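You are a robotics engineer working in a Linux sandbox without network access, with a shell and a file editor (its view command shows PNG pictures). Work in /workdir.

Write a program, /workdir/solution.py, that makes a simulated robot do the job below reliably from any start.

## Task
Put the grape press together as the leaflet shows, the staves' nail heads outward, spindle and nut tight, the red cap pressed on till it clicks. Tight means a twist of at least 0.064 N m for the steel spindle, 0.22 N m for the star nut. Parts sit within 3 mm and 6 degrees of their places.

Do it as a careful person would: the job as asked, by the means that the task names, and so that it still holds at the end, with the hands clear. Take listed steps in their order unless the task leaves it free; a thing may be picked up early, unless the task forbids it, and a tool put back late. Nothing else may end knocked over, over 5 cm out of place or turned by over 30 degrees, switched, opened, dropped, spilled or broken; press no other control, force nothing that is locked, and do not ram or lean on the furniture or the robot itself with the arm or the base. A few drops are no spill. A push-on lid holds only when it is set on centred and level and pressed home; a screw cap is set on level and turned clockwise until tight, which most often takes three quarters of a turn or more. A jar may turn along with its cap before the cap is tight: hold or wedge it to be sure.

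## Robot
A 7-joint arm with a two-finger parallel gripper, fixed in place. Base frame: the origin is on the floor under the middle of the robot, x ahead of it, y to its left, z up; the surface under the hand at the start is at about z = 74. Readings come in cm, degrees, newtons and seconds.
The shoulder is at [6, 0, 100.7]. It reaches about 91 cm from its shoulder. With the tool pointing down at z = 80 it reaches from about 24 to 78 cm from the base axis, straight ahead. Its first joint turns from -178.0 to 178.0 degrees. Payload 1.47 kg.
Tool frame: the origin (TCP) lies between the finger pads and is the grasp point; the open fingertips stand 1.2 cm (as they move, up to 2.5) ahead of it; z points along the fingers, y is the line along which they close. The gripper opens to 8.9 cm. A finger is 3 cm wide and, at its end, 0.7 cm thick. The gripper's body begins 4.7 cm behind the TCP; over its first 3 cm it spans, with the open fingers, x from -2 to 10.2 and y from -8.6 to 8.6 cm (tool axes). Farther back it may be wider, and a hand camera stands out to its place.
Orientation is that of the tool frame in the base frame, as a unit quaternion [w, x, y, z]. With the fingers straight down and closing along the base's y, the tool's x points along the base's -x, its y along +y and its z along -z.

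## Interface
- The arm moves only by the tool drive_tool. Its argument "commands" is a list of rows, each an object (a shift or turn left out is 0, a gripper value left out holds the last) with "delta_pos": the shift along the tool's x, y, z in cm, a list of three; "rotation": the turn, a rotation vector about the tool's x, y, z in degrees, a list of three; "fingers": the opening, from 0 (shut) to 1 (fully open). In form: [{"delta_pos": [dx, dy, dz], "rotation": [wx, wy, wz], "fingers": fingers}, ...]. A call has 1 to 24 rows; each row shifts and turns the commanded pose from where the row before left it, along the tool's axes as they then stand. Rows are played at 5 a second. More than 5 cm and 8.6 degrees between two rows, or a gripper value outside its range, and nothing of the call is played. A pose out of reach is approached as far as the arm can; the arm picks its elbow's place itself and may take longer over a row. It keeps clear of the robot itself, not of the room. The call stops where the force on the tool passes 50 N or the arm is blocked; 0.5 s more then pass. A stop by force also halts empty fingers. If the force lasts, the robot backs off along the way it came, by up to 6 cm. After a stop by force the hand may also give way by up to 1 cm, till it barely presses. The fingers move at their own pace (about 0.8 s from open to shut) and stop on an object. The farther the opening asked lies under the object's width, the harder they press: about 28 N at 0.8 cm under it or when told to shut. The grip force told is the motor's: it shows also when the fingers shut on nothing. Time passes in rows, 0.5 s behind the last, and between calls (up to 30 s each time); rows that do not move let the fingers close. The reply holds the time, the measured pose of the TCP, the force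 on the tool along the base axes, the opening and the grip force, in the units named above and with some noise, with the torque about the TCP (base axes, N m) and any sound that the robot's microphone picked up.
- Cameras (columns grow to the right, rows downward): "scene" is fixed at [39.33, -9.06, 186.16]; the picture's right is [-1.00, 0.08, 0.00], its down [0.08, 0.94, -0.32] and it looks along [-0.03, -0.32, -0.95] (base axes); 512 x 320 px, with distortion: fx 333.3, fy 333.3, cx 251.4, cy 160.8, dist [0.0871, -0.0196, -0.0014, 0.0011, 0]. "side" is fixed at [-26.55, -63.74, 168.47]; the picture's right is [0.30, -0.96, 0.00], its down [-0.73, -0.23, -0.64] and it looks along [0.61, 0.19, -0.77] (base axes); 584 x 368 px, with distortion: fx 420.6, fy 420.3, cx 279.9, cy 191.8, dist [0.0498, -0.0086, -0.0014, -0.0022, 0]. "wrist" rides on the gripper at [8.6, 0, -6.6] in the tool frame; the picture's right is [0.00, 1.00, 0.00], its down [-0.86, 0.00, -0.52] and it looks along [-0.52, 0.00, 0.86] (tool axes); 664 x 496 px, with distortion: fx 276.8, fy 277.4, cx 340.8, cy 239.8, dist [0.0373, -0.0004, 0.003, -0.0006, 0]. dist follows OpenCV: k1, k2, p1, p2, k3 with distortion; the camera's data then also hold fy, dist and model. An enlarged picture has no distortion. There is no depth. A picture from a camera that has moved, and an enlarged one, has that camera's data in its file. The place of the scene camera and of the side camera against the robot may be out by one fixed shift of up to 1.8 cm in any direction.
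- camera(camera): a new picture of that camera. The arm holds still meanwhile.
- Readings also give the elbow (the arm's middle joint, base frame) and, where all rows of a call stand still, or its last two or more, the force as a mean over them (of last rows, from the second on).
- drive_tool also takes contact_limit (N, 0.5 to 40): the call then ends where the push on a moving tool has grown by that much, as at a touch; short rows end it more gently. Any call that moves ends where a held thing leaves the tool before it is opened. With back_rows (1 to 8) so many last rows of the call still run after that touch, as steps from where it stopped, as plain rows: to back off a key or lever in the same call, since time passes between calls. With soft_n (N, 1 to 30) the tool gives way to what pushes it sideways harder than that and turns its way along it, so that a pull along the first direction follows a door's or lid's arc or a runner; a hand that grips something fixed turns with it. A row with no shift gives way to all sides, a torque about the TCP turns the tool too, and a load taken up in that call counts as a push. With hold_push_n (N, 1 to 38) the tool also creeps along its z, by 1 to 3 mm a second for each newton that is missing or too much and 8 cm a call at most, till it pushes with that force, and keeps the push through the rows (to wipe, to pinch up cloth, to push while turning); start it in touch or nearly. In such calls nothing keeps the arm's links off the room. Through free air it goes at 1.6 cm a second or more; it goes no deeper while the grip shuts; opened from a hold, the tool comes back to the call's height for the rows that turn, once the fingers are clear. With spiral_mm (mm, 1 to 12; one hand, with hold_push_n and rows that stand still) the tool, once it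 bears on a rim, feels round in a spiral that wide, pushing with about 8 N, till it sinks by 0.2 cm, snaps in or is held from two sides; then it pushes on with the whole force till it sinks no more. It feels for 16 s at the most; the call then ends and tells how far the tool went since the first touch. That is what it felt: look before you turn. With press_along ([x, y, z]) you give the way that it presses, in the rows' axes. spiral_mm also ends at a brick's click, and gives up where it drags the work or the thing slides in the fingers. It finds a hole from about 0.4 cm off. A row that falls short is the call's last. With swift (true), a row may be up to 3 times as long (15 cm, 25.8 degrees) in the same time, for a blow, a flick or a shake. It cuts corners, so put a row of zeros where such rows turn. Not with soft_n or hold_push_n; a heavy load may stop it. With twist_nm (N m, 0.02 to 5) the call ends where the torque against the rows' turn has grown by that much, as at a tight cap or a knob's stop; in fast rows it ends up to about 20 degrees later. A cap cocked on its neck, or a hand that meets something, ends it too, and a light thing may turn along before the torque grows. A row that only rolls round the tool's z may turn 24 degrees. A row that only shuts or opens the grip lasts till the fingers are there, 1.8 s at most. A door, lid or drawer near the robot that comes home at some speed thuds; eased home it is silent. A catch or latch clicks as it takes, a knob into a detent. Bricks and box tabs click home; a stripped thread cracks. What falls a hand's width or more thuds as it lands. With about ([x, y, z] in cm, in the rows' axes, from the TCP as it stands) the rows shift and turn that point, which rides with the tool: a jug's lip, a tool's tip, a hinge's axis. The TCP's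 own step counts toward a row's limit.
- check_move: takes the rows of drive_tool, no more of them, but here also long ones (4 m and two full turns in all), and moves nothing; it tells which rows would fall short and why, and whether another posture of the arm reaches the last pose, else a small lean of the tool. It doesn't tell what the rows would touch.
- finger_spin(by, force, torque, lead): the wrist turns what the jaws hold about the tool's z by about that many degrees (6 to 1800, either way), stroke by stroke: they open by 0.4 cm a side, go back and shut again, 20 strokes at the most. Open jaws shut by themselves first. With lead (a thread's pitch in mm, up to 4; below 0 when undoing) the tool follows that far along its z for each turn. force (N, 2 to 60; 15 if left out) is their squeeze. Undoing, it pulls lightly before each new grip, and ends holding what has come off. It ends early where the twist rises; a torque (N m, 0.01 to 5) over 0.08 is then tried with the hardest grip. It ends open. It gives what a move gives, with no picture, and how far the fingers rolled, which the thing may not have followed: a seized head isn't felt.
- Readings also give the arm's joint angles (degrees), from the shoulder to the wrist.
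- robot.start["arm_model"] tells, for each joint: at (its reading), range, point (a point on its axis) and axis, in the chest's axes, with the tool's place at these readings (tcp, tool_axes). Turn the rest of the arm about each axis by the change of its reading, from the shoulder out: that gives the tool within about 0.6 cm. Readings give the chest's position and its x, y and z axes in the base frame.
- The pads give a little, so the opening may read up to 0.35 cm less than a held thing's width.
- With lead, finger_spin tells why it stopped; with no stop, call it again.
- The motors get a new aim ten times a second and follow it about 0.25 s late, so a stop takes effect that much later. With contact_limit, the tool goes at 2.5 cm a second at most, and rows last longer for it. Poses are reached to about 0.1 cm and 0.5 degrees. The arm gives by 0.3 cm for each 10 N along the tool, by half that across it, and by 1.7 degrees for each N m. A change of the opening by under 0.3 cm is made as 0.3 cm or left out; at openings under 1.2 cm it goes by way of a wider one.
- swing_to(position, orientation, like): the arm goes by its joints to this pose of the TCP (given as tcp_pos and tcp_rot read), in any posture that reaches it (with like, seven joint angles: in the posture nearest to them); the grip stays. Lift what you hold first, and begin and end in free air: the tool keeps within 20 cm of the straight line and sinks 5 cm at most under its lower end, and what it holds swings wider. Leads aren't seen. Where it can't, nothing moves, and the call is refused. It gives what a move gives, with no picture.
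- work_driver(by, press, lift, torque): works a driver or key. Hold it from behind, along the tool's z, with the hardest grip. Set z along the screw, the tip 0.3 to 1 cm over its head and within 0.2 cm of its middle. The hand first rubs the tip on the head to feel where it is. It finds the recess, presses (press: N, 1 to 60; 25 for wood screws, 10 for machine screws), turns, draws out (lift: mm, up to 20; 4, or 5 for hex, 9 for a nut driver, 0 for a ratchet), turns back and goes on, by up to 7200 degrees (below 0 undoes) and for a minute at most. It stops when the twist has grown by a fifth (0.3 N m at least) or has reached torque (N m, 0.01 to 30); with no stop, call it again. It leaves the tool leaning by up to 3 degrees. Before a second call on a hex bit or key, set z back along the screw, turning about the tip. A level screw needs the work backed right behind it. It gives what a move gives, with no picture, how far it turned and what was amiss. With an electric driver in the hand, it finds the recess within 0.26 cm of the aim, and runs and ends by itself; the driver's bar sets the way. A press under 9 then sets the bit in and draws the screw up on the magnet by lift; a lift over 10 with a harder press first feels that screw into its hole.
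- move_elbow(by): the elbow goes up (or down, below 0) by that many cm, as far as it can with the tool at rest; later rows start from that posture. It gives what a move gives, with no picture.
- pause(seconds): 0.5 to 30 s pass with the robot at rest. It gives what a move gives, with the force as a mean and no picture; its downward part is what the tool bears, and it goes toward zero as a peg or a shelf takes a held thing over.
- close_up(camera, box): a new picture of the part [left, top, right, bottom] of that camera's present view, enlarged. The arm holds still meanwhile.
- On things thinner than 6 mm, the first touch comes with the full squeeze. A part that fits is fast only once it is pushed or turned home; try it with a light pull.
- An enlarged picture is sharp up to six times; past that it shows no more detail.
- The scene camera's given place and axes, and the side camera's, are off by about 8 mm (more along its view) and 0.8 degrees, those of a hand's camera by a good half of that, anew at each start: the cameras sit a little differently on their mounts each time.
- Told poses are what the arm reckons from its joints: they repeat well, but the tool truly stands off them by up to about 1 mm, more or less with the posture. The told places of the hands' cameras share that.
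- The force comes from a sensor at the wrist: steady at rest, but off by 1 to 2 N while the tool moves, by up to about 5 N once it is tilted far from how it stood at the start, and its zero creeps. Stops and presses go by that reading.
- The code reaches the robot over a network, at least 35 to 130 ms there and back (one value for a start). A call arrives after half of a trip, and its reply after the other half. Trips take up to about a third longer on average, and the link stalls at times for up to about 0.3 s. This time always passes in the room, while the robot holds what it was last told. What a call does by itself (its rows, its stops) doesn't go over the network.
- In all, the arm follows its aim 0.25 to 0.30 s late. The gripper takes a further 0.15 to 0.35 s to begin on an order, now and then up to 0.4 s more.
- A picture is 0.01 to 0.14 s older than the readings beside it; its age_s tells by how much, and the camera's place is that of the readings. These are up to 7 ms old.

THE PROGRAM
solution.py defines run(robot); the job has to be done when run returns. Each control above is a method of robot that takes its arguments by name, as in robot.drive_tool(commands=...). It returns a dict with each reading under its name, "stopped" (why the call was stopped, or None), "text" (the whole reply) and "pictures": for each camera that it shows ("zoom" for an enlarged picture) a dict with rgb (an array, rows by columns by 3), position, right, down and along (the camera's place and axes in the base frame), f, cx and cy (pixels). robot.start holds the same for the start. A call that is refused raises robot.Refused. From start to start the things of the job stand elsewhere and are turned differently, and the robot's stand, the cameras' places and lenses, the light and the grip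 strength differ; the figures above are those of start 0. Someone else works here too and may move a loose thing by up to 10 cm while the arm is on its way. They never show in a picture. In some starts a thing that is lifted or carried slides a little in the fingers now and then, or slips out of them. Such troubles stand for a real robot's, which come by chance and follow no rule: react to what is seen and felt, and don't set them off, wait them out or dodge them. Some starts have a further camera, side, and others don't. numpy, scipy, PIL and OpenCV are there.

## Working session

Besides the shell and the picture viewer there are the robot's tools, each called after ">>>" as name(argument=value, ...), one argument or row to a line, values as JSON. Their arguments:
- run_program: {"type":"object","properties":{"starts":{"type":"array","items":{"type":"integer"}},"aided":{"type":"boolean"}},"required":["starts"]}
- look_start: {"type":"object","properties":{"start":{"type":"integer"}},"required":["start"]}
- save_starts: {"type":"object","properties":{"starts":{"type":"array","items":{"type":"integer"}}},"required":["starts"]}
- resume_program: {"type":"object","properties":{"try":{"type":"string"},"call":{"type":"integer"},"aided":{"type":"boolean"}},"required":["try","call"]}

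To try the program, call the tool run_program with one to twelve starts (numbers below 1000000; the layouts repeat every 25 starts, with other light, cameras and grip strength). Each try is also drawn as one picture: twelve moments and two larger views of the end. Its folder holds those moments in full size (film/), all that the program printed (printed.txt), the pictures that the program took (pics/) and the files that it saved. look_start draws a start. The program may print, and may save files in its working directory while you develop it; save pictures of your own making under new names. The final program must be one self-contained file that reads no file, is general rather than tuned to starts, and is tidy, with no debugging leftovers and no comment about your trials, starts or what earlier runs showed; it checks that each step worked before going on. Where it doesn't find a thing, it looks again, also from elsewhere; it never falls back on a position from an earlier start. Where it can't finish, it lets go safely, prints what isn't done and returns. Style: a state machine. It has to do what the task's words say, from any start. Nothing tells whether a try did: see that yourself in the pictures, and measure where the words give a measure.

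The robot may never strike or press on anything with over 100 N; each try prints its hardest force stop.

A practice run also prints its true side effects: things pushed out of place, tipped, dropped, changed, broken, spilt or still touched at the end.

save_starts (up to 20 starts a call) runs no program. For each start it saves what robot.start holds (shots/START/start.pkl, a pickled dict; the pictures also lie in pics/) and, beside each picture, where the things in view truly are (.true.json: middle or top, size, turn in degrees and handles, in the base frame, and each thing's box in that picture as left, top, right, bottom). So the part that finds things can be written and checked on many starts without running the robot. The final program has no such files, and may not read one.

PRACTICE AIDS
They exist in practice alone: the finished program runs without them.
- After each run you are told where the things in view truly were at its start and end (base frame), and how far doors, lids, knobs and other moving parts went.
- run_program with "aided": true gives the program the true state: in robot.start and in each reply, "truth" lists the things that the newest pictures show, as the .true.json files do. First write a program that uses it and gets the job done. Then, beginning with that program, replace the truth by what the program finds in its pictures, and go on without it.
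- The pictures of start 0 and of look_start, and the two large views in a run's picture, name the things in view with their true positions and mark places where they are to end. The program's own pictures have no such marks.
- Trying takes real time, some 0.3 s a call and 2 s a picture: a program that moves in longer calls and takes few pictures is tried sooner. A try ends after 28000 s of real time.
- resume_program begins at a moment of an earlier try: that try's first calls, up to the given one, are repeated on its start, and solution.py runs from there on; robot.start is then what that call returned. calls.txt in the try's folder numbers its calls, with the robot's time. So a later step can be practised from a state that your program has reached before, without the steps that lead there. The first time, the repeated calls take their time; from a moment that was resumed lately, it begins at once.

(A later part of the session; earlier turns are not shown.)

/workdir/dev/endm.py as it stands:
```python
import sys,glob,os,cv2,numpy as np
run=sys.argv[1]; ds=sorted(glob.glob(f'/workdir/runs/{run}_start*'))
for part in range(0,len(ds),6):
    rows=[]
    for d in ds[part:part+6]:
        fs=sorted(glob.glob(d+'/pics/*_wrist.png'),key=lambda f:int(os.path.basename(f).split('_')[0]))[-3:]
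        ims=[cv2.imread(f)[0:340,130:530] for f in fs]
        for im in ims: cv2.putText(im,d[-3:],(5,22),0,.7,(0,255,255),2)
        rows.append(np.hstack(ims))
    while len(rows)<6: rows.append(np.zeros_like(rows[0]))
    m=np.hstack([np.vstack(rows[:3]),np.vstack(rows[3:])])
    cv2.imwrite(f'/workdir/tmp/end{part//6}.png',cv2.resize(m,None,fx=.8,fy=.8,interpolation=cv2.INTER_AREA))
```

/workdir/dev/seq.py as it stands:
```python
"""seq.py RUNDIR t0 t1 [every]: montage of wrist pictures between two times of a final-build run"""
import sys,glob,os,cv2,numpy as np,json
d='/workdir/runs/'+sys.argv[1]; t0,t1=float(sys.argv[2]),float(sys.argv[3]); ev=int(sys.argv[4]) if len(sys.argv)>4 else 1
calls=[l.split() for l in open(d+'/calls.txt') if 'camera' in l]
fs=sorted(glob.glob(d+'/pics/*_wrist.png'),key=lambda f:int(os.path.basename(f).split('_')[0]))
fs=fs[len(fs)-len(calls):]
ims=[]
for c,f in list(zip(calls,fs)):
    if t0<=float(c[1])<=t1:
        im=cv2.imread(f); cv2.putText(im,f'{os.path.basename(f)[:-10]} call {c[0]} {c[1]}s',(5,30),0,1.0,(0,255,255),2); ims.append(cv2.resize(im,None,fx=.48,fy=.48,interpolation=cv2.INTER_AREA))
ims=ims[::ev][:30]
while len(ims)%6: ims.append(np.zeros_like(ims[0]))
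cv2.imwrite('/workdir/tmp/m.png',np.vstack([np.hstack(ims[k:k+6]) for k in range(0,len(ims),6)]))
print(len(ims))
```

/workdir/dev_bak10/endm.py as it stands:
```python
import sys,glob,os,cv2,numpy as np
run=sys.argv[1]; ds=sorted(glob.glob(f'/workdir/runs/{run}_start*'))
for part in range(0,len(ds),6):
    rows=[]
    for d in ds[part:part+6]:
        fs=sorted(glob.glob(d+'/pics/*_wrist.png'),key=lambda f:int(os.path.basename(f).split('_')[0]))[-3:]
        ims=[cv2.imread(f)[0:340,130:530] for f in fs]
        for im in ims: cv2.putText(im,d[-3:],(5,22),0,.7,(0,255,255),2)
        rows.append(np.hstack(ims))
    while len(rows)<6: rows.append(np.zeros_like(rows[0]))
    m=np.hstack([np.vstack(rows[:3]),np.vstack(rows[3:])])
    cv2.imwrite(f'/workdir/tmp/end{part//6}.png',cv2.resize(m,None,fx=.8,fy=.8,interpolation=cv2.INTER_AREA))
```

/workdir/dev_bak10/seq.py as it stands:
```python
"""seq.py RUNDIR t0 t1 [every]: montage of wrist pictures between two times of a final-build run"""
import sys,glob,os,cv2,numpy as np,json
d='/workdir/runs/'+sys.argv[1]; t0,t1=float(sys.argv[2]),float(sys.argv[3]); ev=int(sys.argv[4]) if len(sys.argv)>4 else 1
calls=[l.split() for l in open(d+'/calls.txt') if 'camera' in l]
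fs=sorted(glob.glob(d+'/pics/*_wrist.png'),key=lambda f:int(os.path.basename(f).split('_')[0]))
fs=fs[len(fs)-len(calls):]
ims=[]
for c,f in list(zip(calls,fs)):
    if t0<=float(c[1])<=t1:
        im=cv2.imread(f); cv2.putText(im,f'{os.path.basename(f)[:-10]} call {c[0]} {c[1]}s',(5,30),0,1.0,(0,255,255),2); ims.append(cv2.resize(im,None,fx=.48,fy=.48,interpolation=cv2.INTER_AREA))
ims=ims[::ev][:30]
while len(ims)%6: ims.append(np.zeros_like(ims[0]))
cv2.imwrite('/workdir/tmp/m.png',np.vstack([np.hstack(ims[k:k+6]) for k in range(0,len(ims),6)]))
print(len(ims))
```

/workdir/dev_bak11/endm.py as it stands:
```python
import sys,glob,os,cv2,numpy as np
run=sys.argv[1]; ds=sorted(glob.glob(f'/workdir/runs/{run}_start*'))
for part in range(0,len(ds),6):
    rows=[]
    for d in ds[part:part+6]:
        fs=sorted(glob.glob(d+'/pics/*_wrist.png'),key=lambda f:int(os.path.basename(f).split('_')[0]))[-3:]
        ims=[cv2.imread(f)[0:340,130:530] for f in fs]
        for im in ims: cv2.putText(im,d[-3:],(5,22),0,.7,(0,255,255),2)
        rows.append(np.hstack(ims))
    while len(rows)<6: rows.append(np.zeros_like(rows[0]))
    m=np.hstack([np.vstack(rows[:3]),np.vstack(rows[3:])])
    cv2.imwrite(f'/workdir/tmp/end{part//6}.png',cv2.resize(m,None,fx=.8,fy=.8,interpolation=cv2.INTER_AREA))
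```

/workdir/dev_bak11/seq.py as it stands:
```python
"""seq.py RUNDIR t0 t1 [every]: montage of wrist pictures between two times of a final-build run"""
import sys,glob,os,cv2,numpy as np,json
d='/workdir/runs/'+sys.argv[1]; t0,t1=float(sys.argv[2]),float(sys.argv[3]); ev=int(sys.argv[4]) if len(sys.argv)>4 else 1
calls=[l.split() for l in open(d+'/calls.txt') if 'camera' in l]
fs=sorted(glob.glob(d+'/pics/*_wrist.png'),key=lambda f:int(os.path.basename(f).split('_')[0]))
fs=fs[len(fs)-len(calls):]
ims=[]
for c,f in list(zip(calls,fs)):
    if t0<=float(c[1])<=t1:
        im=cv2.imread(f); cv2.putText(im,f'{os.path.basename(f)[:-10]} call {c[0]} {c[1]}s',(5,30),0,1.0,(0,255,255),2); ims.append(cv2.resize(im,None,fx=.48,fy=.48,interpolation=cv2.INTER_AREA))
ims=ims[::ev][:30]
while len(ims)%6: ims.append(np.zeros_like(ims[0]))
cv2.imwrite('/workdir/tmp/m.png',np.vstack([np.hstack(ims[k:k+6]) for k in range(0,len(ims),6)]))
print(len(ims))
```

View /workdir/tmp/end0.png

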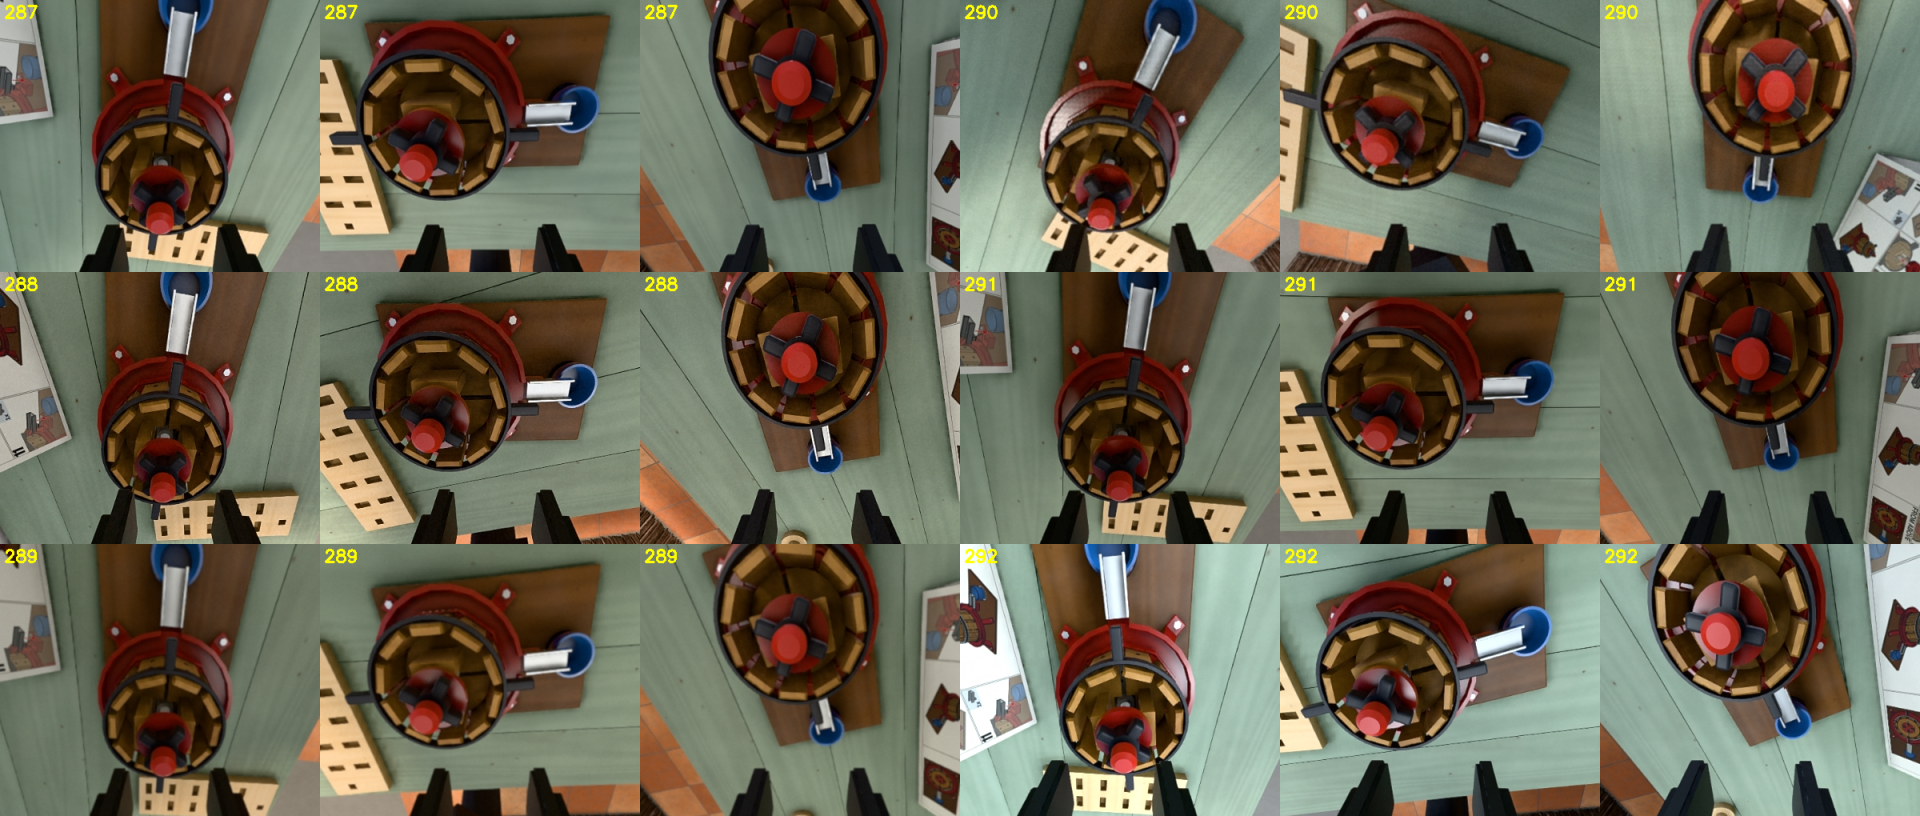

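View /workdir/tmp/end1.png

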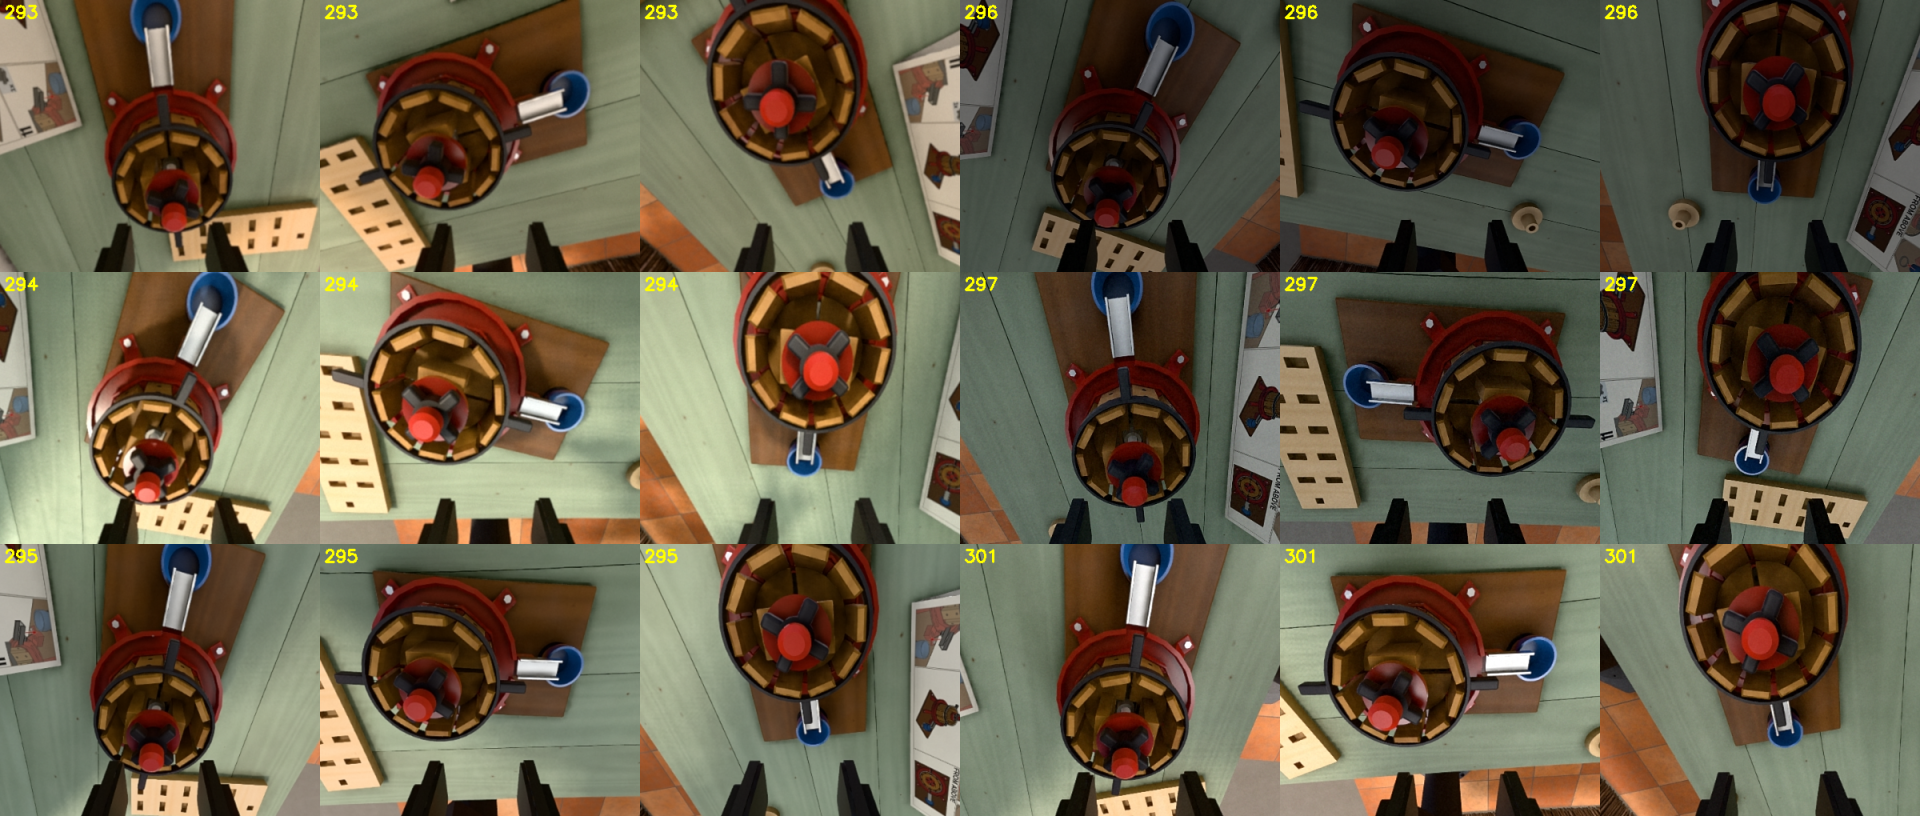

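>>> run_program(
  starts=[298,299,300,302,303,304,305,306,307,308,309,310],
)

```text
start 298: the program ran to its end; ended at 1278 s after 731 calls; force stops 0; side effects: none; picture: runs/047_start298/film.png
truly, at the start (base frame, cm): press pan middle [43.7, 46.2, 78.3], turned -53.0 degrees; oak stave middle [9.5, 53.2, 79.2], turned -46.0 degrees; oak stave middle [13.1, 56.7, 79.2], turned -46.0 degrees; oak stave middle [16.7, 60.1, 79.2], turned -46.0 degrees; oak stave middle [20.3, 63.6, 79.2], turned -46.0 degrees; oak stave middle [23.9, 67.1, 79.2], turned -46.0 degrees; oak stave middle [13.0, 49.6, 79.2], turned -46.0 degrees; oak stave middle [16.6, 53.1, 79.2], turned -46.0 degrees; oak stave middle [20.2, 56.5, 79.2], turned -46.0 degrees; oak stave middle [23.8, 60.0, 79.2], turned -46.0 degrees; oak stave middle [27.4, 63.4, 79.2], turned -46.0 degrees; drain grid middle [61.1, 30.6, 75.7], turned -55.0 degrees; iron hoop middle [24.2, 35.7, 74.7], turned -41.0 degrees; pressing board middle [51.8, 20.0, 78.0], turned -79.0 degrees; pressing board middle [73.9, 23.3, 78.0], turned 27.0 degrees; thrust plate middle [38.9, 27.4, 74.5], turned 132.0 degrees
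truly, at the end (base frame, cm): press pan middle [43.6, 46.1, 78.3], turned -53.0 degrees; oak stave middle [42.4, 55.6, 85.4], turned 163.0 degrees; oak stave middle [38.8, 55.5, 85.4], turned -161.0 degrees; oak stave middle [35.9, 53.4, 85.4], turned -125.0 degrees; oak stave middle [34.9, 49.9, 85.4], turned -89.0 degrees; oak stave middle [36.0, 46.5, 85.4], turned -53.0 degrees; oak stave middle [45.3, 53.6, 85.4], turned 127.0 degrees; oak stave middle [46.5, 50.1, 85.4], turned 91.0 degrees; oak stave middle [45.4, 46.7, 85.4], turned 55.0 degrees; oak stave middle [42.6, 44.6, 85.4], turned 19.0 degrees; oak stave middle [39.0, 44.4, 85.4], turned -17.0 degrees; drain grid middle [40.6, 50.0, 82.7], turned -5.0 degrees; iron hoop middle [40.7, 50.0, 88.9], turned -53.0 degrees; pressing board middle [42.6, 51.6, 86.6], turned -50.0 degrees; pressing board middle [38.7, 48.1, 86.6], turned 132.0 degrees; thrust plate middle [40.7, 50.1, 91.1], turned 144.0 degrees
Trouble in 'carry': it slipped out of the fingers
Trouble in 'carry': it slipped out of the fingers
Trouble in 'carry': it slipped out of the fingers
Trouble in 'carry': it slipped out of the fingers
The press is put together.

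start 299: the program ran to its end; ended at 1410 s after 815 calls; force stops 0; side effects: none; picture: runs/047_start299/film.png
truly, at the start (base frame, cm): press pan middle [56.3, 33.3, 78.3], turned -50.0 degrees; oak stave middle [30.8, 50.7, 79.2], turned -29.0 degrees; oak stave middle [33.2, 55.1, 79.2], turned -29.0 degrees; oak stave middle [35.6, 59.5, 79.2], turned -29.0 degrees; oak stave middle [38.0, 63.9, 79.2], turned -29.0 degrees; oak stave middle [40.4, 68.3, 79.2], turned -29.0 degrees; oak stave middle [35.2, 48.3, 79.2], turned -29.0 degrees; oak stave middle [37.6, 52.7, 79.2], turned -29.0 degrees; oak stave middle [40.0, 57.1, 79.2], turned -29.0 degrees; oak stave middle [42.4, 61.5, 79.2], turned -29.0 degrees; oak stave middle [44.8, 65.9, 79.2], turned -29.0 degrees; drain grid middle [85.5, 15.3, 75.7], turned -6.0 degrees; iron hoop middle [35.8, 25.3, 74.7], turned -41.0 degrees; pressing board middle [69.8, 12.0, 78.0], turned -42.0 degrees; pressing board middle [82.3, -1.2, 78.0], turned 157.0 degrees; thrust plate middle [48.1, 15.5, 74.5], turned 72.0 degrees
truly, at the end (base frame, cm): press pan middle [56.2, 33.3, 78.3], turned -50.0 degrees; oak stave middle [57.7, 40.9, 85.4], turned 130.0 degrees; oak stave middle [57.7, 34.1, 85.4], turned 58.0 degrees; oak stave middle [55.2, 31.9, 85.4], turned 22.0 degrees; oak stave middle [48.4, 39.8, 85.4], turned -122.0 degrees; oak stave middle [47.5, 36.6, 85.4], turned -86.0 degrees; oak stave middle [58.9, 37.4, 85.4], turned 94.0 degrees; oak stave middle [54.4, 42.6, 85.4], turned 166.0 degrees; oak stave middle [50.8, 42.7, 85.4], turned -158.0 degrees; oak stave middle [51.7, 31.6, 85.4], turned -14.0 degrees; oak stave middle [48.9, 33.4, 85.4], turned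 -50.0 degrees; drain grid middle [53.0, 37.0, 82.7], turned 25.0 degrees; iron hoop middle [51.8, 35.6, 87.3], turned -30.0 degrees; pressing board middle [55.1, 38.8, 86.6], turned -50.0 degrees; pressing board middle [51.1, 35.3, 86.6], turned 131.0 degrees; thrust plate middle [53.1, 37.0, 91.1], turned 82.0 degrees
Trouble in 'carry': it slipped out of the fingers
Trouble in 'feel': the spout does not go in
Not done: hoop (not seen in its place at the end)

start 300: the program ran to its end; ended at 1065 s after 612 calls; force stops 0; side effects: none; picture: runs/047_start300/film.png
truly, at the start (base frame, cm): press pan middle [51.2, -43.7, 78.3], turned -134.0 degrees; oak stave middle [60.5, -13.8, 79.2], turned -135.0 degrees; oak stave middle [64.0, -17.3, 79.2], turned -135.0 degrees; oak stave middle [67.5, -20.9, 79.2], turned -135.0 degrees; oak stave middle [71.1, -24.4, 79.2], turned -135.0 degrees; oak stave middle [74.6, -27.9, 79.2], turned -135.0 degrees; oak stave middle [56.9, -17.3, 79.2], turned -135.0 degrees; oak stave middle [60.5, -20.9, 79.2], turned -135.0 degrees; oak stave middle [64.0, -24.4, 79.2], turned -135.0 degrees; oak stave middle [67.5, -27.9, 79.2], turned -135.0 degrees; oak stave middle [71.1, -31.5, 79.2], turned -135.0 degrees; drain grid middle [33.7, -68.9, 75.7], turned 89.0 degrees; iron hoop middle [42.9, -25.2, 74.7], turned -131.0 degrees; pressing board middle [27.0, -56.5, 78.0], turned -133.0 degrees; pressing board middle [22.4, -81.0, 78.0], turned -168.0 degrees; thrust plate middle [29.1, -39.1, 74.5], turned -119.0 degrees
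truly, at the end (base frame, cm): press pan middle [51.2, -43.7, 78.3], turned -134.0 degrees; oak stave middle [60.3, -40.9, 85.4], turned 82.0 degrees; oak stave middle [59.7, -37.5, 85.4], turned 118.0 degrees; oak stave middle [57.1, -34.9, 85.4], turned 155.0 degrees; oak stave middle [53.5, -34.4, 85.4], turned -170.0 degrees; oak stave middle [50.3, -36.2, 85.4], turned -134.0 degrees; oak stave middle [58.8, -44.2, 85.4], turned 46.0 degrees; oak stave middle [55.6, -45.9, 85.4], turned 10.0 degrees; oak stave middle [52.1, -45.4, 85.4], turned -26.0 degrees; oak stave middle [49.5, -42.9, 85.4], turned -61.0 degrees; oak stave middle [48.9, -39.4, 85.4], turned -98.0 degrees; drain grid middle [54.6, -40.2, 82.7], turned 114.0 degrees; iron hoop middle [54.5, -40.2, 88.9], turned -134.0 degrees; pressing board middle [56.6, -42.0, 86.6], turned -134.0 degrees; pressing board middle [52.6, -38.2, 86.6], turned 47.0 degrees; thrust plate middle [54.7, -40.1, 91.1], turned -113.0 degrees
The press is put together.

start 302: the program ran to its end; ended at 1264 s after 700 calls; force stops 0; side effects: none; picture: runs/047_start302/film.png
truly, at the start (base frame, cm): press pan middle [68.0, 2.5, 78.3], turned -95.0 degrees; oak stave middle [47.5, 29.2, 79.2], turned -80.0 degrees; oak stave middle [52.4, 30.0, 79.2], turned -80.0 degrees; oak stave middle [57.4, 30.9, 79.2], turned -80.0 degrees; oak stave middle [62.3, 31.7, 79.2], turned -80.0 degrees; oak stave middle [67.2, 32.6, 79.2], turned -80.0 degrees; oak stave middle [48.3, 24.3, 79.2], turned -80.0 degrees; oak stave middle [53.3, 25.1, 79.2], turned -80.0 degrees; oak stave middle [58.2, 26.0, 79.2], turned -80.0 degrees; oak stave middle [63.1, 26.8, 79.2], turned -80.0 degrees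; oak stave middle [68.1, 27.6, 79.2], turned -80.0 degrees; drain grid middle [72.2, -25.0, 75.7], turned -110.0 degrees; iron hoop middle [47.8, 4.9, 74.7], turned -87.0 degrees; pressing board middle [57.9, -21.1, 78.0], turned -89.0 degrees; pressing board middle [72.4, -41.7, 78.0], turned 128.0 degrees; thrust plate middle [50.4, -29.6, 74.5], turned 12.0 degrees
truly, at the end (base frame, cm): press pan middle [68.0, 2.5, 78.3], turned -95.0 degrees; oak stave middle [73.4, 10.4, 85.4], turned 121.0 degrees; oak stave middle [70.6, 12.7, 85.4], turned 157.0 degrees; oak stave middle [67.1, 13.0, 85.4], turned -167.0 degrees; oak stave middle [64.0, 11.2, 85.4], turned -131.0 degrees; oak stave middle [62.6, 7.9, 85.4], turned -95.0 degrees; oak stave middle [74.2, 6.8, 85.4], turned 85.0 degrees; oak stave middle [72.8, 3.5, 85.4], turned 49.0 degrees; oak stave middle [69.7, 1.7, 85.4], turned 13.0 degrees; oak stave middle [66.1, 2.0, 85.4], turned -23.0 degrees; oak stave middle [63.4, 4.4, 85.4], turned -59.0 degrees; drain grid middle [68.4, 7.4, 82.7], turned -61.0 degrees; iron hoop middle [68.4, 7.4, 88.9], turned -95.0 degrees; pressing board middle [71.2, 7.0, 86.6], turned -95.0 degrees; pressing board middle [65.7, 7.7, 86.6], turned 85.0 degrees; thrust plate middle [68.5, 7.3, 91.1], turned 37.0 degrees
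Trouble in 'carry': it slipped out of the fingers
The press is put together.

start 303: the program ran to its end; ended at 1405 s after 763 calls; force stops 0; side effects: none; picture: runs/047_start303/film.png
truly, at the start (base frame, cm): press pan middle [49.7, 42.0, 78.3], turned -52.0 degrees; oak stave middle [19.3, 59.1, 79.2], turned -62.0 degrees; oak stave middle [23.7, 61.4, 79.2], turned -62.0 degrees; oak stave middle [28.1, 63.8, 79.2], turned -62.0 degrees; oak stave middle [32.5, 66.1, 79.2], turned -62.0 degrees; oak stave middle [36.9, 68.5, 79.2], turned -62.0 degrees; oak stave middle [21.6, 54.7, 79.2], turned -62.0 degrees; oak stave middle [26.0, 57.0, 79.2], turned -62.0 degrees; oak stave middle [30.4, 59.4, 79.2], turned -62.0 degrees; oak stave middle [34.8, 61.7, 79.2], turned -62.0 degrees; oak stave middle [39.3, 64.1, 79.2], turned -62.0 degrees; drain grid middle [73.5, 26.4, 75.7], turned -58.0 degrees; iron hoop middle [31.2, 30.3, 74.7], turned -37.0 degrees; pressing board middle [68.1, -0.4, 78.0], turned -28.0 degrees; pressing board middle [82.1, 15.0, 78.0], turned -152.0 degrees; thrust plate middle [61.6, 21.3, 74.5], turned 129.0 degrees
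truly, at the end (base frame, cm): press pan middle [49.7, 42.0, 78.3], turned -52.0 degrees; oak stave middle [52.5, 46.1, 85.4], turned 92.0 degrees; oak stave middle [44.6, 51.3, 85.4], turned -160.0 degrees; oak stave middle [41.9, 49.1, 85.4], turned -124.0 degrees; oak stave middle [40.8, 45.6, 85.4], turned -88.0 degrees; oak stave middle [42.1, 42.3, 85.4], turned -52.0 degrees; oak stave middle [51.3, 49.5, 85.4], turned 128.0 degrees; oak stave middle [48.3, 51.5, 85.4], turned 164.0 degrees; oak stave middle [51.5, 42.6, 85.4], turned 56.0 degrees; oak stave middle [48.6, 40.4, 85.4], turned 20.0 degrees; oak stave middle [45.1, 40.3, 85.4], turned -14.0 degrees; drain grid middle [46.7, 45.9, 82.7], turned -30.0 degrees; iron hoop middle [46.7, 45.9, 88.9], turned 128.0 degrees; pressing board middle [48.8, 47.6, 86.6], turned -52.0 degrees; pressing board middle [44.6, 44.3, 86.6], turned 128.0 degrees; thrust plate middle [46.6, 45.9, 91.1], turned 137.0 degrees
Trouble in 'carry': it slipped out of the fingers
Trouble in 'carry': it slipped out of the fingers
Trouble in 'carry': it slipped out of the fingers
The press is put together.

start 304: the program ran to its end; ended at 1143 s after 630 calls; force stops 0; side effects: none; picture: runs/047_start304/film.png
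truly, at the start (base frame, cm): press pan middle [57.5, 6.4, 78.3], turned -94.0 degrees; oak stave middle [47.0, 41.0, 79.2], turned -80.0 degrees; oak stave middle [51.9, 41.9, 79.2], turned -80.0 degrees; oak stave middle [56.8, 42.8, 79.2], turned -80.0 degrees; oak stave middle [61.7, 43.7, 79.2], turned -80.0 degrees; oak stave middle [66.7, 44.6, 79.2], turned -80.0 degrees; oak stave middle [47.9, 36.1, 79.2], turned -80.0 degrees; oak stave middle [52.8, 37.0, 79.2], turned -80.0 degrees; oak stave middle [57.7, 37.9, 79.2], turned -80.0 degrees; oak stave middle [62.6, 38.8, 79.2], turned -80.0 degrees; oak stave middle [67.6, 39.7, 79.2], turned -80.0 degrees; drain grid middle [67.6, -23.6, 75.7], turned -87.0 degrees; iron hoop middle [38.2, 17.5, 74.7], turned -86.0 degrees; pressing board middle [54.7, -19.2, 78.0], turned -157.0 degrees; pressing board middle [56.0, -32.8, 78.0], turned -123.0 degrees; thrust plate middle [39.7, -1.6, 74.5], turned -75.0 degrees
truly, at the end (base frame, cm): press pan middle [57.5, 6.4, 78.3], turned -94.0 degrees; oak stave middle [62.8, 14.4, 85.4], turned 122.0 degrees; oak stave middle [60.0, 16.7, 85.4], turned 158.0 degrees; oak stave middle [56.4, 16.9, 85.4], turned -166.0 degrees; oak stave middle [53.4, 15.0, 85.4], turned -130.0 degrees; oak stave middle [52.0, 11.7, 85.4], turned -93.0 degrees; oak stave middle [63.7, 10.9, 85.4], turned 86.0 degrees; oak stave middle [62.3, 7.6, 85.4], turned 51.0 degrees; oak stave middle [59.3, 5.7, 85.4], turned 14.0 degrees; oak stave middle [55.7, 6.0, 85.4], turned -22.0 degrees; oak stave middle [53.0, 8.2, 85.4], turned -58.0 degrees; drain grid middle [57.8, 11.4, 82.7], turned -37.0 degrees; iron hoop middle [57.9, 11.4, 88.9], turned -94.0 degrees; pressing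 board middle [60.7, 11.2, 86.6], turned -93.0 degrees; pressing board middle [55.1, 11.5, 86.6], turned 86.0 degrees; thrust plate middle [57.9, 11.4, 91.1], turned -69.0 degrees
The press is put together.

start 305: the program ran to its end; ended at 1147 s after 671 calls; force stops 0; side effects: none; picture: runs/047_start305/film.png
truly, at the start (base frame, cm): press pan middle [46.4, 49.7, 78.3], turned -44.0 degrees; oak stave middle [18.6, 57.7, 79.2], turned -45.0 degrees; oak stave middle [22.2, 61.3, 79.2], turned -45.0 degrees; oak stave middle [25.7, 64.8, 79.2], turned -45.0 degrees; oak stave middle [29.2, 68.4, 79.2], turned -45.0 degrees; oak stave middle [32.8, 71.9, 79.2], turned -45.0 degrees; oak stave middle [22.2, 54.2, 79.2], turned -45.0 degrees; oak stave middle [25.7, 57.7, 79.2], turned -45.0 degrees; oak stave middle [29.2, 61.3, 79.2], turned -45.0 degrees; oak stave middle [32.8, 64.8, 79.2], turned -45.0 degrees; oak stave middle [36.3, 68.4, 79.2], turned -45.0 degrees; drain grid middle [68.2, 30.5, 75.7], turned -111.0 degrees; iron hoop middle [28.7, 39.4, 74.7], turned -37.0 degrees; pressing board middle [61.1, 22.0, 78.0], turned -41.0 degrees; pressing board middle [71.9, 7.7, 78.0], turned -132.0 degrees; thrust plate middle [46.0, 28.3, 74.5], turned -65.0 degrees
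truly, at the end (base frame, cm): press pan middle [44.2, 47.3, 78.3], turned -44.0 degrees; oak stave middle [41.5, 56.6, 85.4], turned 172.0 degrees; oak stave middle [38.0, 55.9, 85.4], turned -153.0 degrees; oak stave middle [35.5, 53.4, 85.4], turned -116.0 degrees; oak stave middle [35.0, 49.8, 85.4], turned -81.0 degrees; oak stave middle [36.6, 46.7, 85.4], turned -44.0 degrees; oak stave middle [44.8, 54.9, 85.4], turned 136.0 degrees; oak stave middle [46.4, 51.7, 85.4], turned 99.0 degrees; oak stave middle [45.8, 48.2, 85.4], turned 64.0 degrees; oak stave middle [43.4, 45.6, 85.4], turned 27.0 degrees; oak stave middle [39.9, 45.1, 85.4], turned -8.0 degrees; drain grid middle [40.6, 50.8, 82.7], turned -51.0 degrees; iron hoop middle [40.7, 50.8, 88.9], turned -44.0 degrees; pressing board middle [42.6, 52.8, 86.6], turned -44.0 degrees; pressing board middle [38.8, 49.0, 86.6], turned 136.0 degrees; thrust plate middle [40.7, 50.8, 91.1], turned -83.0 degrees
The press is put together.

start 306: the program ran to its end; ended at 1029 s after 600 calls; force stops 0; side effects: none; picture: runs/047_start306/film.png
truly, at the start (base frame, cm): press pan middle [62.1, 0.8, 78.3], turned -87.0 degrees; oak stave middle [44.6, 30.2, 79.2], turned -90.0 degrees; oak stave middle [49.6, 30.2, 79.2], turned -90.0 degrees; oak stave middle [54.6, 30.2, 79.2], turned -90.0 degrees; oak stave middle [59.6, 30.3, 79.2], turned -90.0 degrees; oak stave middle [64.6, 30.3, 79.2], turned -90.0 degrees; oak stave middle [44.7, 25.2, 79.2], turned -90.0 degrees; oak stave middle [49.7, 25.2, 79.2], turned -90.0 degrees; oak stave middle [54.7, 25.2, 79.2], turned -90.0 degrees; oak stave middle [59.7, 25.3, 79.2], turned -90.0 degrees; oak stave middle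 [64.7, 25.3, 79.2], turned -90.0 degrees; drain grid middle [62.5, -23.9, 75.7], turned 112.0 degrees; iron hoop middle [40.2, 8.0, 74.7], turned -80.0 degrees; pressing board middle [43.8, -26.1, 78.0], turned -177.0 degrees; pressing board middle [59.5, -39.4, 78.0], turned 84.0 degrees; thrust plate middle [44.5, -16.1, 74.5], turned -79.0 degrees
truly, at the end (base frame, cm): press pan middle [62.1, 0.8, 78.3], turned -87.0 degrees; oak stave middle [66.4, 9.4, 85.4], turned 129.0 degrees; oak stave middle [63.3, 11.3, 85.4], turned 165.0 degrees; oak stave middle [59.7, 11.1, 85.4], turned -159.0 degrees; oak stave middle [57.0, 8.9, 85.4], turned -122.0 degrees; oak stave middle [56.0, 5.4, 85.4], turned -87.0 degrees; oak stave middle [67.7, 6.0, 85.4], turned 93.0 degrees; oak stave middle [66.7, 2.6, 85.4], turned 57.0 degrees; oak stave middle [64.0, 0.4, 85.4], turned 21.0 degrees; oak stave middle [60.4, 0.1, 85.4], turned -14.0 degrees; oak stave middle [57.4, 2.1, 85.4], turned -51.0 degrees; drain grid middle [61.8, 5.8, 82.7], turned 145.0 degrees; iron hoop middle [61.8, 5.8, 88.9], turned -86.0 degrees; pressing board middle [64.6, 5.9, 86.6], turned -86.0 degrees; pressing board middle [59.2, 5.6, 86.6], turned 93.0 degrees; thrust plate middle [61.9, 5.7, 91.1], turned -45.0 degrees
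The press is put together.

start 307: the program ran to its end; ended at 1025 s after 611 calls; force stops 0; side effects: none; picture: runs/047_start307/film.png
truly, at the start (base frame, cm): press pan middle [60.2, -6.5, 78.3], turned -97.0 degrees; oak stave middle [40.3, 24.1, 79.2], turned -86.0 degrees; oak stave middle [45.3, 24.5, 79.2], turned -86.0 degrees; oak stave middle [50.3, 24.9, 79.2], turned -86.0 degrees; oak stave middle [55.3, 25.3, 79.2], turned -86.0 degrees; oak stave middle [60.3, 25.6, 79.2], turned -86.0 degrees; oak stave middle [40.7, 19.1, 79.2], turned -86.0 degrees; oak stave middle [45.7, 19.5, 79.2], turned -86.0 degrees; oak stave middle [50.7, 19.9, 79.2], turned -86.0 degrees; oak stave middle [55.7, 20.3, 79.2], turned -86.0 degrees; oak stave middle [60.7, 20.6, 79.2], turned -86.0 degrees; drain grid middle [59.9, -44.5, 75.7], turned 65.0 degrees; iron hoop middle [35.1, -3.5, 74.7], turned 1.0 degrees; pressing board middle [30.1, -38.2, 78.0], turned 40.0 degrees; pressing board middle [68.7, -31.4, 78.0], turned 23.0 degrees; thrust plate middle [36.1, -16.5, 74.5], turned 2.0 degrees
truly, at the end (base frame, cm): press pan middle [60.2, -6.6, 78.3], turned -97.0 degrees; oak stave middle [65.9, 1.1, 85.4], turned 119.0 degrees; oak stave middle [63.2, 3.6, 85.4], turned 155.0 degrees; oak stave middle [59.6, 4.0, 85.4], turned -169.0 degrees; oak stave middle [56.5, 2.2, 85.4], turned -134.0 degrees; oak stave middle [55.0, -1.0, 85.4], turned -96.0 degrees; oak stave middle [66.6, -2.4, 85.4], turned 83.0 degrees; oak stave middle [65.0, -5.6, 85.4], turned 47.0 degrees; oak stave middle [61.9, -7.4, 85.4], turned 11.0 degrees; oak stave middle [58.4, -6.9, 85.4], turned -25.0 degrees; oak stave middle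 [55.7, -4.5, 85.4], turned -61.0 degrees; drain grid middle [60.8, -1.7, 82.7], turned 89.0 degrees; iron hoop middle [60.9, -1.6, 88.9], turned 83.0 degrees; pressing board middle [63.6, -2.0, 86.6], turned -97.0 degrees; pressing board middle [58.1, -1.4, 86.6], turned 83.0 degrees; thrust plate middle [60.9, -1.7, 91.1], turned 27.0 degrees
The press is put together.

start 308: the program ran to its end; ended at 1001 s after 555 calls; force stops 0; side effects: none; picture: runs/047_start308/film.png
truly, at the start (base frame, cm): press pan middle [68.7, 1.3, 78.3], turned -91.0 degrees; oak stave middle [47.1, 28.5, 79.2], turned -92.0 degrees; oak stave middle [52.1, 28.3, 79.2], turned -92.0 degrees; oak stave middle [57.1, 28.1, 79.2], turned -92.0 degrees; oak stave middle [62.1, 28.0, 79.2], turned -92.0 degrees; oak stave middle [67.1, 27.8, 79.2], turned -92.0 degrees; oak stave middle [46.9, 23.5, 79.2], turned -92.0 degrees; oak stave middle [51.9, 23.3, 79.2], turned -92.0 degrees; oak stave middle [56.9, 23.1, 79.2], turned -92.0 degrees; oak stave middle [61.9, 23.0, 79.2], turned -92.0 degrees; oak stave middle [66.9, 22.8, 79.2], turned -92.0 degrees; drain grid middle [74.6, -34.1, 75.7], turned -86.0 degrees; iron hoop middle [48.5, 8.0, 74.7], turned -83.0 degrees; pressing board middle [49.2, -28.8, 78.0], turned 13.0 degrees; pressing board middle [60.4, -43.4, 78.0], turned 91.0 degrees; thrust plate middle [53.1, -9.4, 74.5], turned -111.0 degrees
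truly, at the end (base frame, cm): press pan middle [68.6, 1.3, 78.3], turned -91.0 degrees; oak stave middle [73.5, 9.5, 85.4], turned 125.0 degrees; oak stave middle [70.7, 11.7, 85.4], turned 161.0 degrees; oak stave middle [67.1, 11.7, 85.4], turned -163.0 degrees; oak stave middle [64.1, 9.7, 85.4], turned -127.0 degrees; oak stave middle [63.0, 6.3, 85.4], turned -91.0 degrees; oak stave middle [74.6, 6.0, 85.4], turned 89.0 degrees; oak stave middle [73.4, 2.6, 85.4], turned 53.0 degrees; oak stave middle [70.4, 0.6, 85.4], turned 16.0 degrees; oak stave middle [66.8, 0.7, 85.4], turned -19.0 degrees; oak stave middle [64.0, 2.9, 85.4], turned -55.0 degrees; drain grid middle [68.8, 6.2, 82.7], turned -58.0 degrees; iron hoop middle [68.7, 6.1, 88.9], turned -91.0 degrees; pressing board middle [71.4, 6.1, 86.6], turned -92.0 degrees; pressing board middle [66.2, 6.3, 86.6], turned 89.0 degrees; thrust plate middle [68.8, 6.2, 91.1], turned -103.0 degrees
The press is put together.

start 309: the program ran to its end; ended at 1503 s after 770 calls; force stops 0; side effects: none; picture: runs/047_start309/film.png
truly, at the start (base frame, cm): press pan middle [39.5, 47.7, 78.3], turned -44.0 degrees; oak stave middle [8.6, 60.7, 79.2], turned -47.0 degrees; oak stave middle [12.3, 64.1, 79.2], turned -47.0 degrees; oak stave middle [15.9, 67.5, 79.2], turned -47.0 degrees; oak stave middle [19.6, 71.0, 79.2], turned -47.0 degrees; oak stave middle [23.2, 74.4, 79.2], turned -47.0 degrees; oak stave middle [12.0, 57.1, 79.2], turned -47.0 degrees; oak stave middle [15.7, 60.5, 79.2], turned -47.0 degrees; oak stave middle [19.3, 63.9, 79.2], turned -47.0 degrees; oak stave middle [23.0, 67.3, 79.2], turned -47.0 degrees; oak stave middle [26.6, 70.7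, 79.2], turned -47.0 degrees; drain grid middle [65.0, 31.1, 75.7], turned -50.0 degrees; iron hoop middle [21.3, 39.0, 74.7], turned -41.0 degrees; pressing board middle [55.7, 25.5, 78.0], turned -41.0 degrees; pressing board middle [75.1, 20.1, 78.0], turned -1.0 degrees; thrust plate middle [35.1, 20.0, 74.5], turned 166.0 degrees
truly, at the end (base frame, cm): press pan middle [39.5, 47.7, 78.3], turned -44.0 degrees; oak stave middle [36.9, 56.9, 85.4], turned 172.0 degrees; oak stave middle [33.4, 56.2, 85.4], turned -152.0 degrees; oak stave middle [30.8, 53.7, 85.4], turned -117.0 degrees; oak stave middle [30.3, 50.1, 85.4], turned -80.0 degrees; oak stave middle [32.0, 47.0, 85.4], turned -44.0 degrees; oak stave middle [40.1, 55.3, 85.4], turned 136.0 degrees; oak stave middle [41.7, 52.1, 85.4], turned 100.0 degrees; oak stave middle [41.2, 48.6, 85.4], turned 64.0 degrees; oak stave middle [38.7, 46.0, 85.4], turned 28.0 degrees; oak stave middle [35.2, 45.4, 85.4], turned -8.0 degrees; drain grid middle [36.0, 51.2, 82.7], turned -67.0 degrees; iron hoop middle [36.1, 51.1, 88.9], turned -45.0 degrees; pressing board middle [37.9, 53.2, 86.6], turned -44.0 degrees; pressing board middle [34.3, 49.3, 86.6], turned 136.0 degrees; thrust plate middle [36.1, 51.2, 91.1], turned -178.0 degrees
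Trouble in 'carry': it slipped out of the fingers
Trouble in 'carry': it slipped out of the fingers
Trouble in 'grasp': it slipped out of the fingers
The press is put together.

start 310: the program ran to its end; ended at 1338 s after 733 calls; force stops 0; side effects: none; picture: runs/047_start310/film.png
truly, at the start (base frame, cm): press pan middle [45.0, 54.4, 78.3], turned -41.0 degrees; oak stave middle [13.8, 60.5, 79.2], turned -45.0 degrees; oak stave middle [17.3, 64.0, 79.2], turned -45.0 degrees; oak stave middle [20.8, 67.5, 79.2], turned -45.0 degrees; oak stave middle [24.4, 71.1, 79.2], turned -45.0 degrees; oak stave middle [27.9, 74.6, 79.2], turned -45.0 degrees; oak stave middle [17.3, 56.9, 79.2], turned -45.0 degrees; oak stave middle [20.8, 60.5, 79.2], turned -45.0 degrees; oak stave middle [24.4, 64.0, 79.2], turned -45.0 degrees; oak stave middle [27.9, 67.5, 79.2], turned -45.0 degrees; oak stave middle [31.5, 71.1, 79.2], turned -45.0 degrees; drain grid middle [65.1, 37.5, 75.7], turned -18.0 degrees; iron hoop middle [25.2, 42.9, 74.7], turned -41.0 degrees; pressing board middle [58.4, 25.3, 78.0], turned -176.0 degrees; pressing board middle [71.6, 14.3, 78.0], turned -140.0 degrees; thrust plate middle [40.9, 16.7, 74.5], turned -30.0 degrees
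truly, at the end (base frame, cm): press pan middle [42.0, 49.6, 78.3], turned -40.0 degrees; oak stave middle [38.7, 58.6, 85.4], turned 176.0 degrees; oak stave middle [35.3, 57.7, 85.4], turned -148.0 degrees; oak stave middle [33.0, 55.0, 85.4], turned -112.0 degrees; oak stave middle [32.7, 51.4, 85.4], turned -76.0 degrees; oak stave middle [34.6, 48.3, 85.4], turned -40.0 degrees; oak stave middle [42.1, 57.2, 85.4], turned 139.0 degrees; oak stave middle [44.0, 54.1, 85.4], turned 104.0 degrees; oak stave middle [43.7, 50.5, 85.4], turned 68.0 degrees; oak stave middle [41.3, 47.8, 85.4], turned 32.0 degrees; oak stave middle [37.9, 47.0, 85.4], turned -4.0 degrees; drain grid middle [38.3, 52.8, 82.7], turned 4.0 degrees; iron hoop middle [38.3, 52.7, 88.9], turned -41.0 degrees; pressing board middle [40.0, 54.9, 86.6], turned -41.0 degrees; pressing board middle [36.5, 50.9, 86.6], turned 139.0 degrees; thrust plate middle [38.3, 52.8, 91.1], turned -10.0 degrees
Trouble in 'carry': it slipped out of the fingers
Trouble in 'grasp': it slipped out of the fingers
The press is put together.
```

```bash
cd /workdir; python dev/endm.py 047; tail -n 190 runs/047_start299/calls.txt | cut -c1-200 | awk '{printf "%s; ", $0} END {print ""}' | cut -c1-7000; python dev/seq.py 047_start299 1080 1420
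```

```text
626 1113.0 s drive_tool; 627 1113.8 s drive_tool; 628 1114.7 s drive_tool; 629 1115.5 s drive_tool; 630 1116.3 s drive_tool; 631 1117.1 s drive_tool; 632 1117.9 s drive_tool; 633 1118.7 s drive_tool; 634 1119.5 s drive_tool; 635 1120.3 s drive_tool; 636 1121.1 s drive_tool; 637 1121.9 s drive_tool; 638 1124.4 s drive_tool; 639 1125.8 s drive_tool; 640 1127.2 s drive_tool; 641 1128.0 s drive_tool; 642 1128.1 s camera; 643 1129.9 s drive_tool; 644 1132.6 s drive_tool; 645 1133.4 s drive_tool; 646 1133.4 s camera; 647 1134.3 s drive_tool; 648 1136.1 s drive_tool; 649 1137.5 s drive_tool; 650 1138.9 s drive_tool; 651 1141.6 s drive_tool; 652 1142.4 s drive_tool; 653 1142.5 s camera; 654 1143.4 s drive_tool; 655 1147.5 s drive_tool; 656 1148.8 s drive_tool; 657 1150.3 s drive_tool; 658 1151.1 s drive_tool; 659 1151.2 s camera; 660 1152.7 s drive_tool; 661 1156.5 s drive_tool; 662 1157.3 s drive_tool; 663 1157.3 s camera; 664 1160.3 s drive_tool; 665 1161.1 s drive_tool; 666 1161.1 s camera; 667 1166.3 s drive_tool; 668 1167.1 s drive_tool; 669 1167.2 s camera; 670 1178.1 s drive_tool; 671 1183.7 s drive_tool; 672 1185.1 s drive_tool; 673 1186.0 s drive_tool; 674 1186.0 s camera; 675 1187.1 s drive_tool; 676 1188.8 s drive_tool; 677 1190.2 s drive_tool; 678 1191.6 s drive_tool; 679 1196.4 s drive_tool; 680 1198.1 s drive_tool; 681 1198.1 s camera; 682 1199.0 s drive_tool; 683 1204.1 s drive_tool; 684 1205.1 s drive_tool; 685 1206.6 s drive_tool; 686 1207.4 s drive_tool; 687 1207.4 s camera; 688 1208.3 s drive_tool; 689 1213.7 s drive_tool; 690 1214.7 s drive_tool; 691 1216.4 s drive_tool; 692 1217.2 s drive_tool; 693 1217.2 s camera; 694 1218.3 s drive_tool; 695 1223.5 s drive_tool; 696 1224.5 s drive_tool; 697 1226.0 s drive_tool; 698 1226.8 s drive_tool; 699 1226.9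 s camera; 700 1227.8 s drive_tool; 701 1233.1 s drive_tool; 702 1234.1 s drive_tool; 703 1235.8 s drive_tool; 704 1236.6 s drive_tool; 705 1236.6 s camera; 706 1237.7 s drive_tool; 707 1242.9 s drive_tool; 708 1243.9 s drive_tool; 709 1245.6 s drive_tool; 710 1246.4 s drive_tool; 711 1246.4 s camera; 712 1247.4 s drive_tool; 713 1251.7 s drive_tool; 714 1252.8 s drive_tool; 715 1254.2 s drive_tool; 716 1255.0 s drive_tool; 717 1255.1 s camera; 718 1256.2 s drive_tool; 719 1261.3 s drive_tool; 720 1262.3 s drive_tool; 721 1263.8 s drive_tool; 722 1264.6 s drive_tool; 723 1264.7 s camera; 724 1265.6 s drive_tool; 725 1270.7 s drive_tool; 726 1271.9 s drive_tool; 727 1276.3 s drive_tool; 728 1277.1 s drive_tool; 729 1277.1 s camera; 730 1278.0 s drive_tool; 731 1280.9 s drive_tool; 732 1281.7 s drive_tool; 733 1282.8 s drive_tool; 734 1283.8 s drive_tool; 735 1285.1 s drive_tool; 736 1285.9 s drive_tool; 737 1285.9 s camera; 738 1286.8 s drive_tool; 739 1289.6 s drive_tool; 740 1290.5 s drive_tool; 741 1291.6 s drive_tool; 742 1292.6 s drive_tool; 743 1293.9 s drive_tool; 744 1294.7 s drive_tool; 745 1294.7 s camera; 746 1295.6 s drive_tool; 747 1298.5 s drive_tool; 748 1299.3 s drive_tool; 749 1300.4 s drive_tool; 750 1301.8 s drive_tool; 751 1303.2 s drive_tool; 752 1304.8 s drive_tool; 753 1307.1 s drive_tool; 754 1307.9 s drive_tool; 755 1308.0 s camera; 756 1310.9 s drive_tool; 757 1311.8 s drive_tool; 758 1311.8 s camera; 759 1314.8 s drive_tool; 760 1315.6 s drive_tool; 761 1315.6 s camera; 762 1327.7 s drive_tool; 763 1333.3 s drive_tool; 764 1334.1 s drive_tool; 765 1334.1 s camera; 766 1335.2 s drive_tool; 767 1337.0 s drive_tool; 768 1338.4 s drive_tool; 769 1339.8 s drive_tool; 770 1343.8 s drive_tool; 771 1344.6 s drive_tool; 772 1344.7 s camera; 773 1345.6 s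 drive_tool; 774 1351.0 s drive_tool; 775 1353.4 s drive_tool; 776 1354.6 s drive_tool; 777 1356.1 s drive_tool; 778 1356.9 s drive_tool; 779 1356.9 s camera; 780 1358.7 s drive_tool; 781 1359.5 s drive_tool; 782 1359.6 s camera; 783 1362.5 s drive_tool; 784 1363.4 s drive_tool; 785 1363.4 s camera; 786 1366.5 s drive_tool; 787 1367.4 s move_elbow; 788 1368.2 s drive_tool; 789 1368.2 s camera; 790 1373.4 s drive_tool; 791 1374.5 s move_elbow; 792 1375.3 s drive_tool; 793 1375.4 s camera; 794 1380.2 s drive_tool; 795 1381.0 s drive_tool; 796 1381.1 s camera; 797 1383.4 s drive_tool; 798 1385.0 s drive_tool; 799 1385.0 s camera; 800 1389.8 s drive_tool; 801 1390.7 s drive_tool; 802 1390.7 s camera; 803 1392.2 s drive_tool; 804 1393.0 s drive_tool; 805 1393.1 s camera; 806 1397.9 s drive_tool; 807 1398.7 s drive_tool; 808 1398.7 s camera; 809 1400.0 s drive_tool; 810 1400.8 s drive_tool; 811 1400.9 s camera; 812 1405.7 s drive_tool; 813 1406.5 s drive_tool; 814 1406.5 s camera; 815 1409.5 s drive_tool; 
30
```

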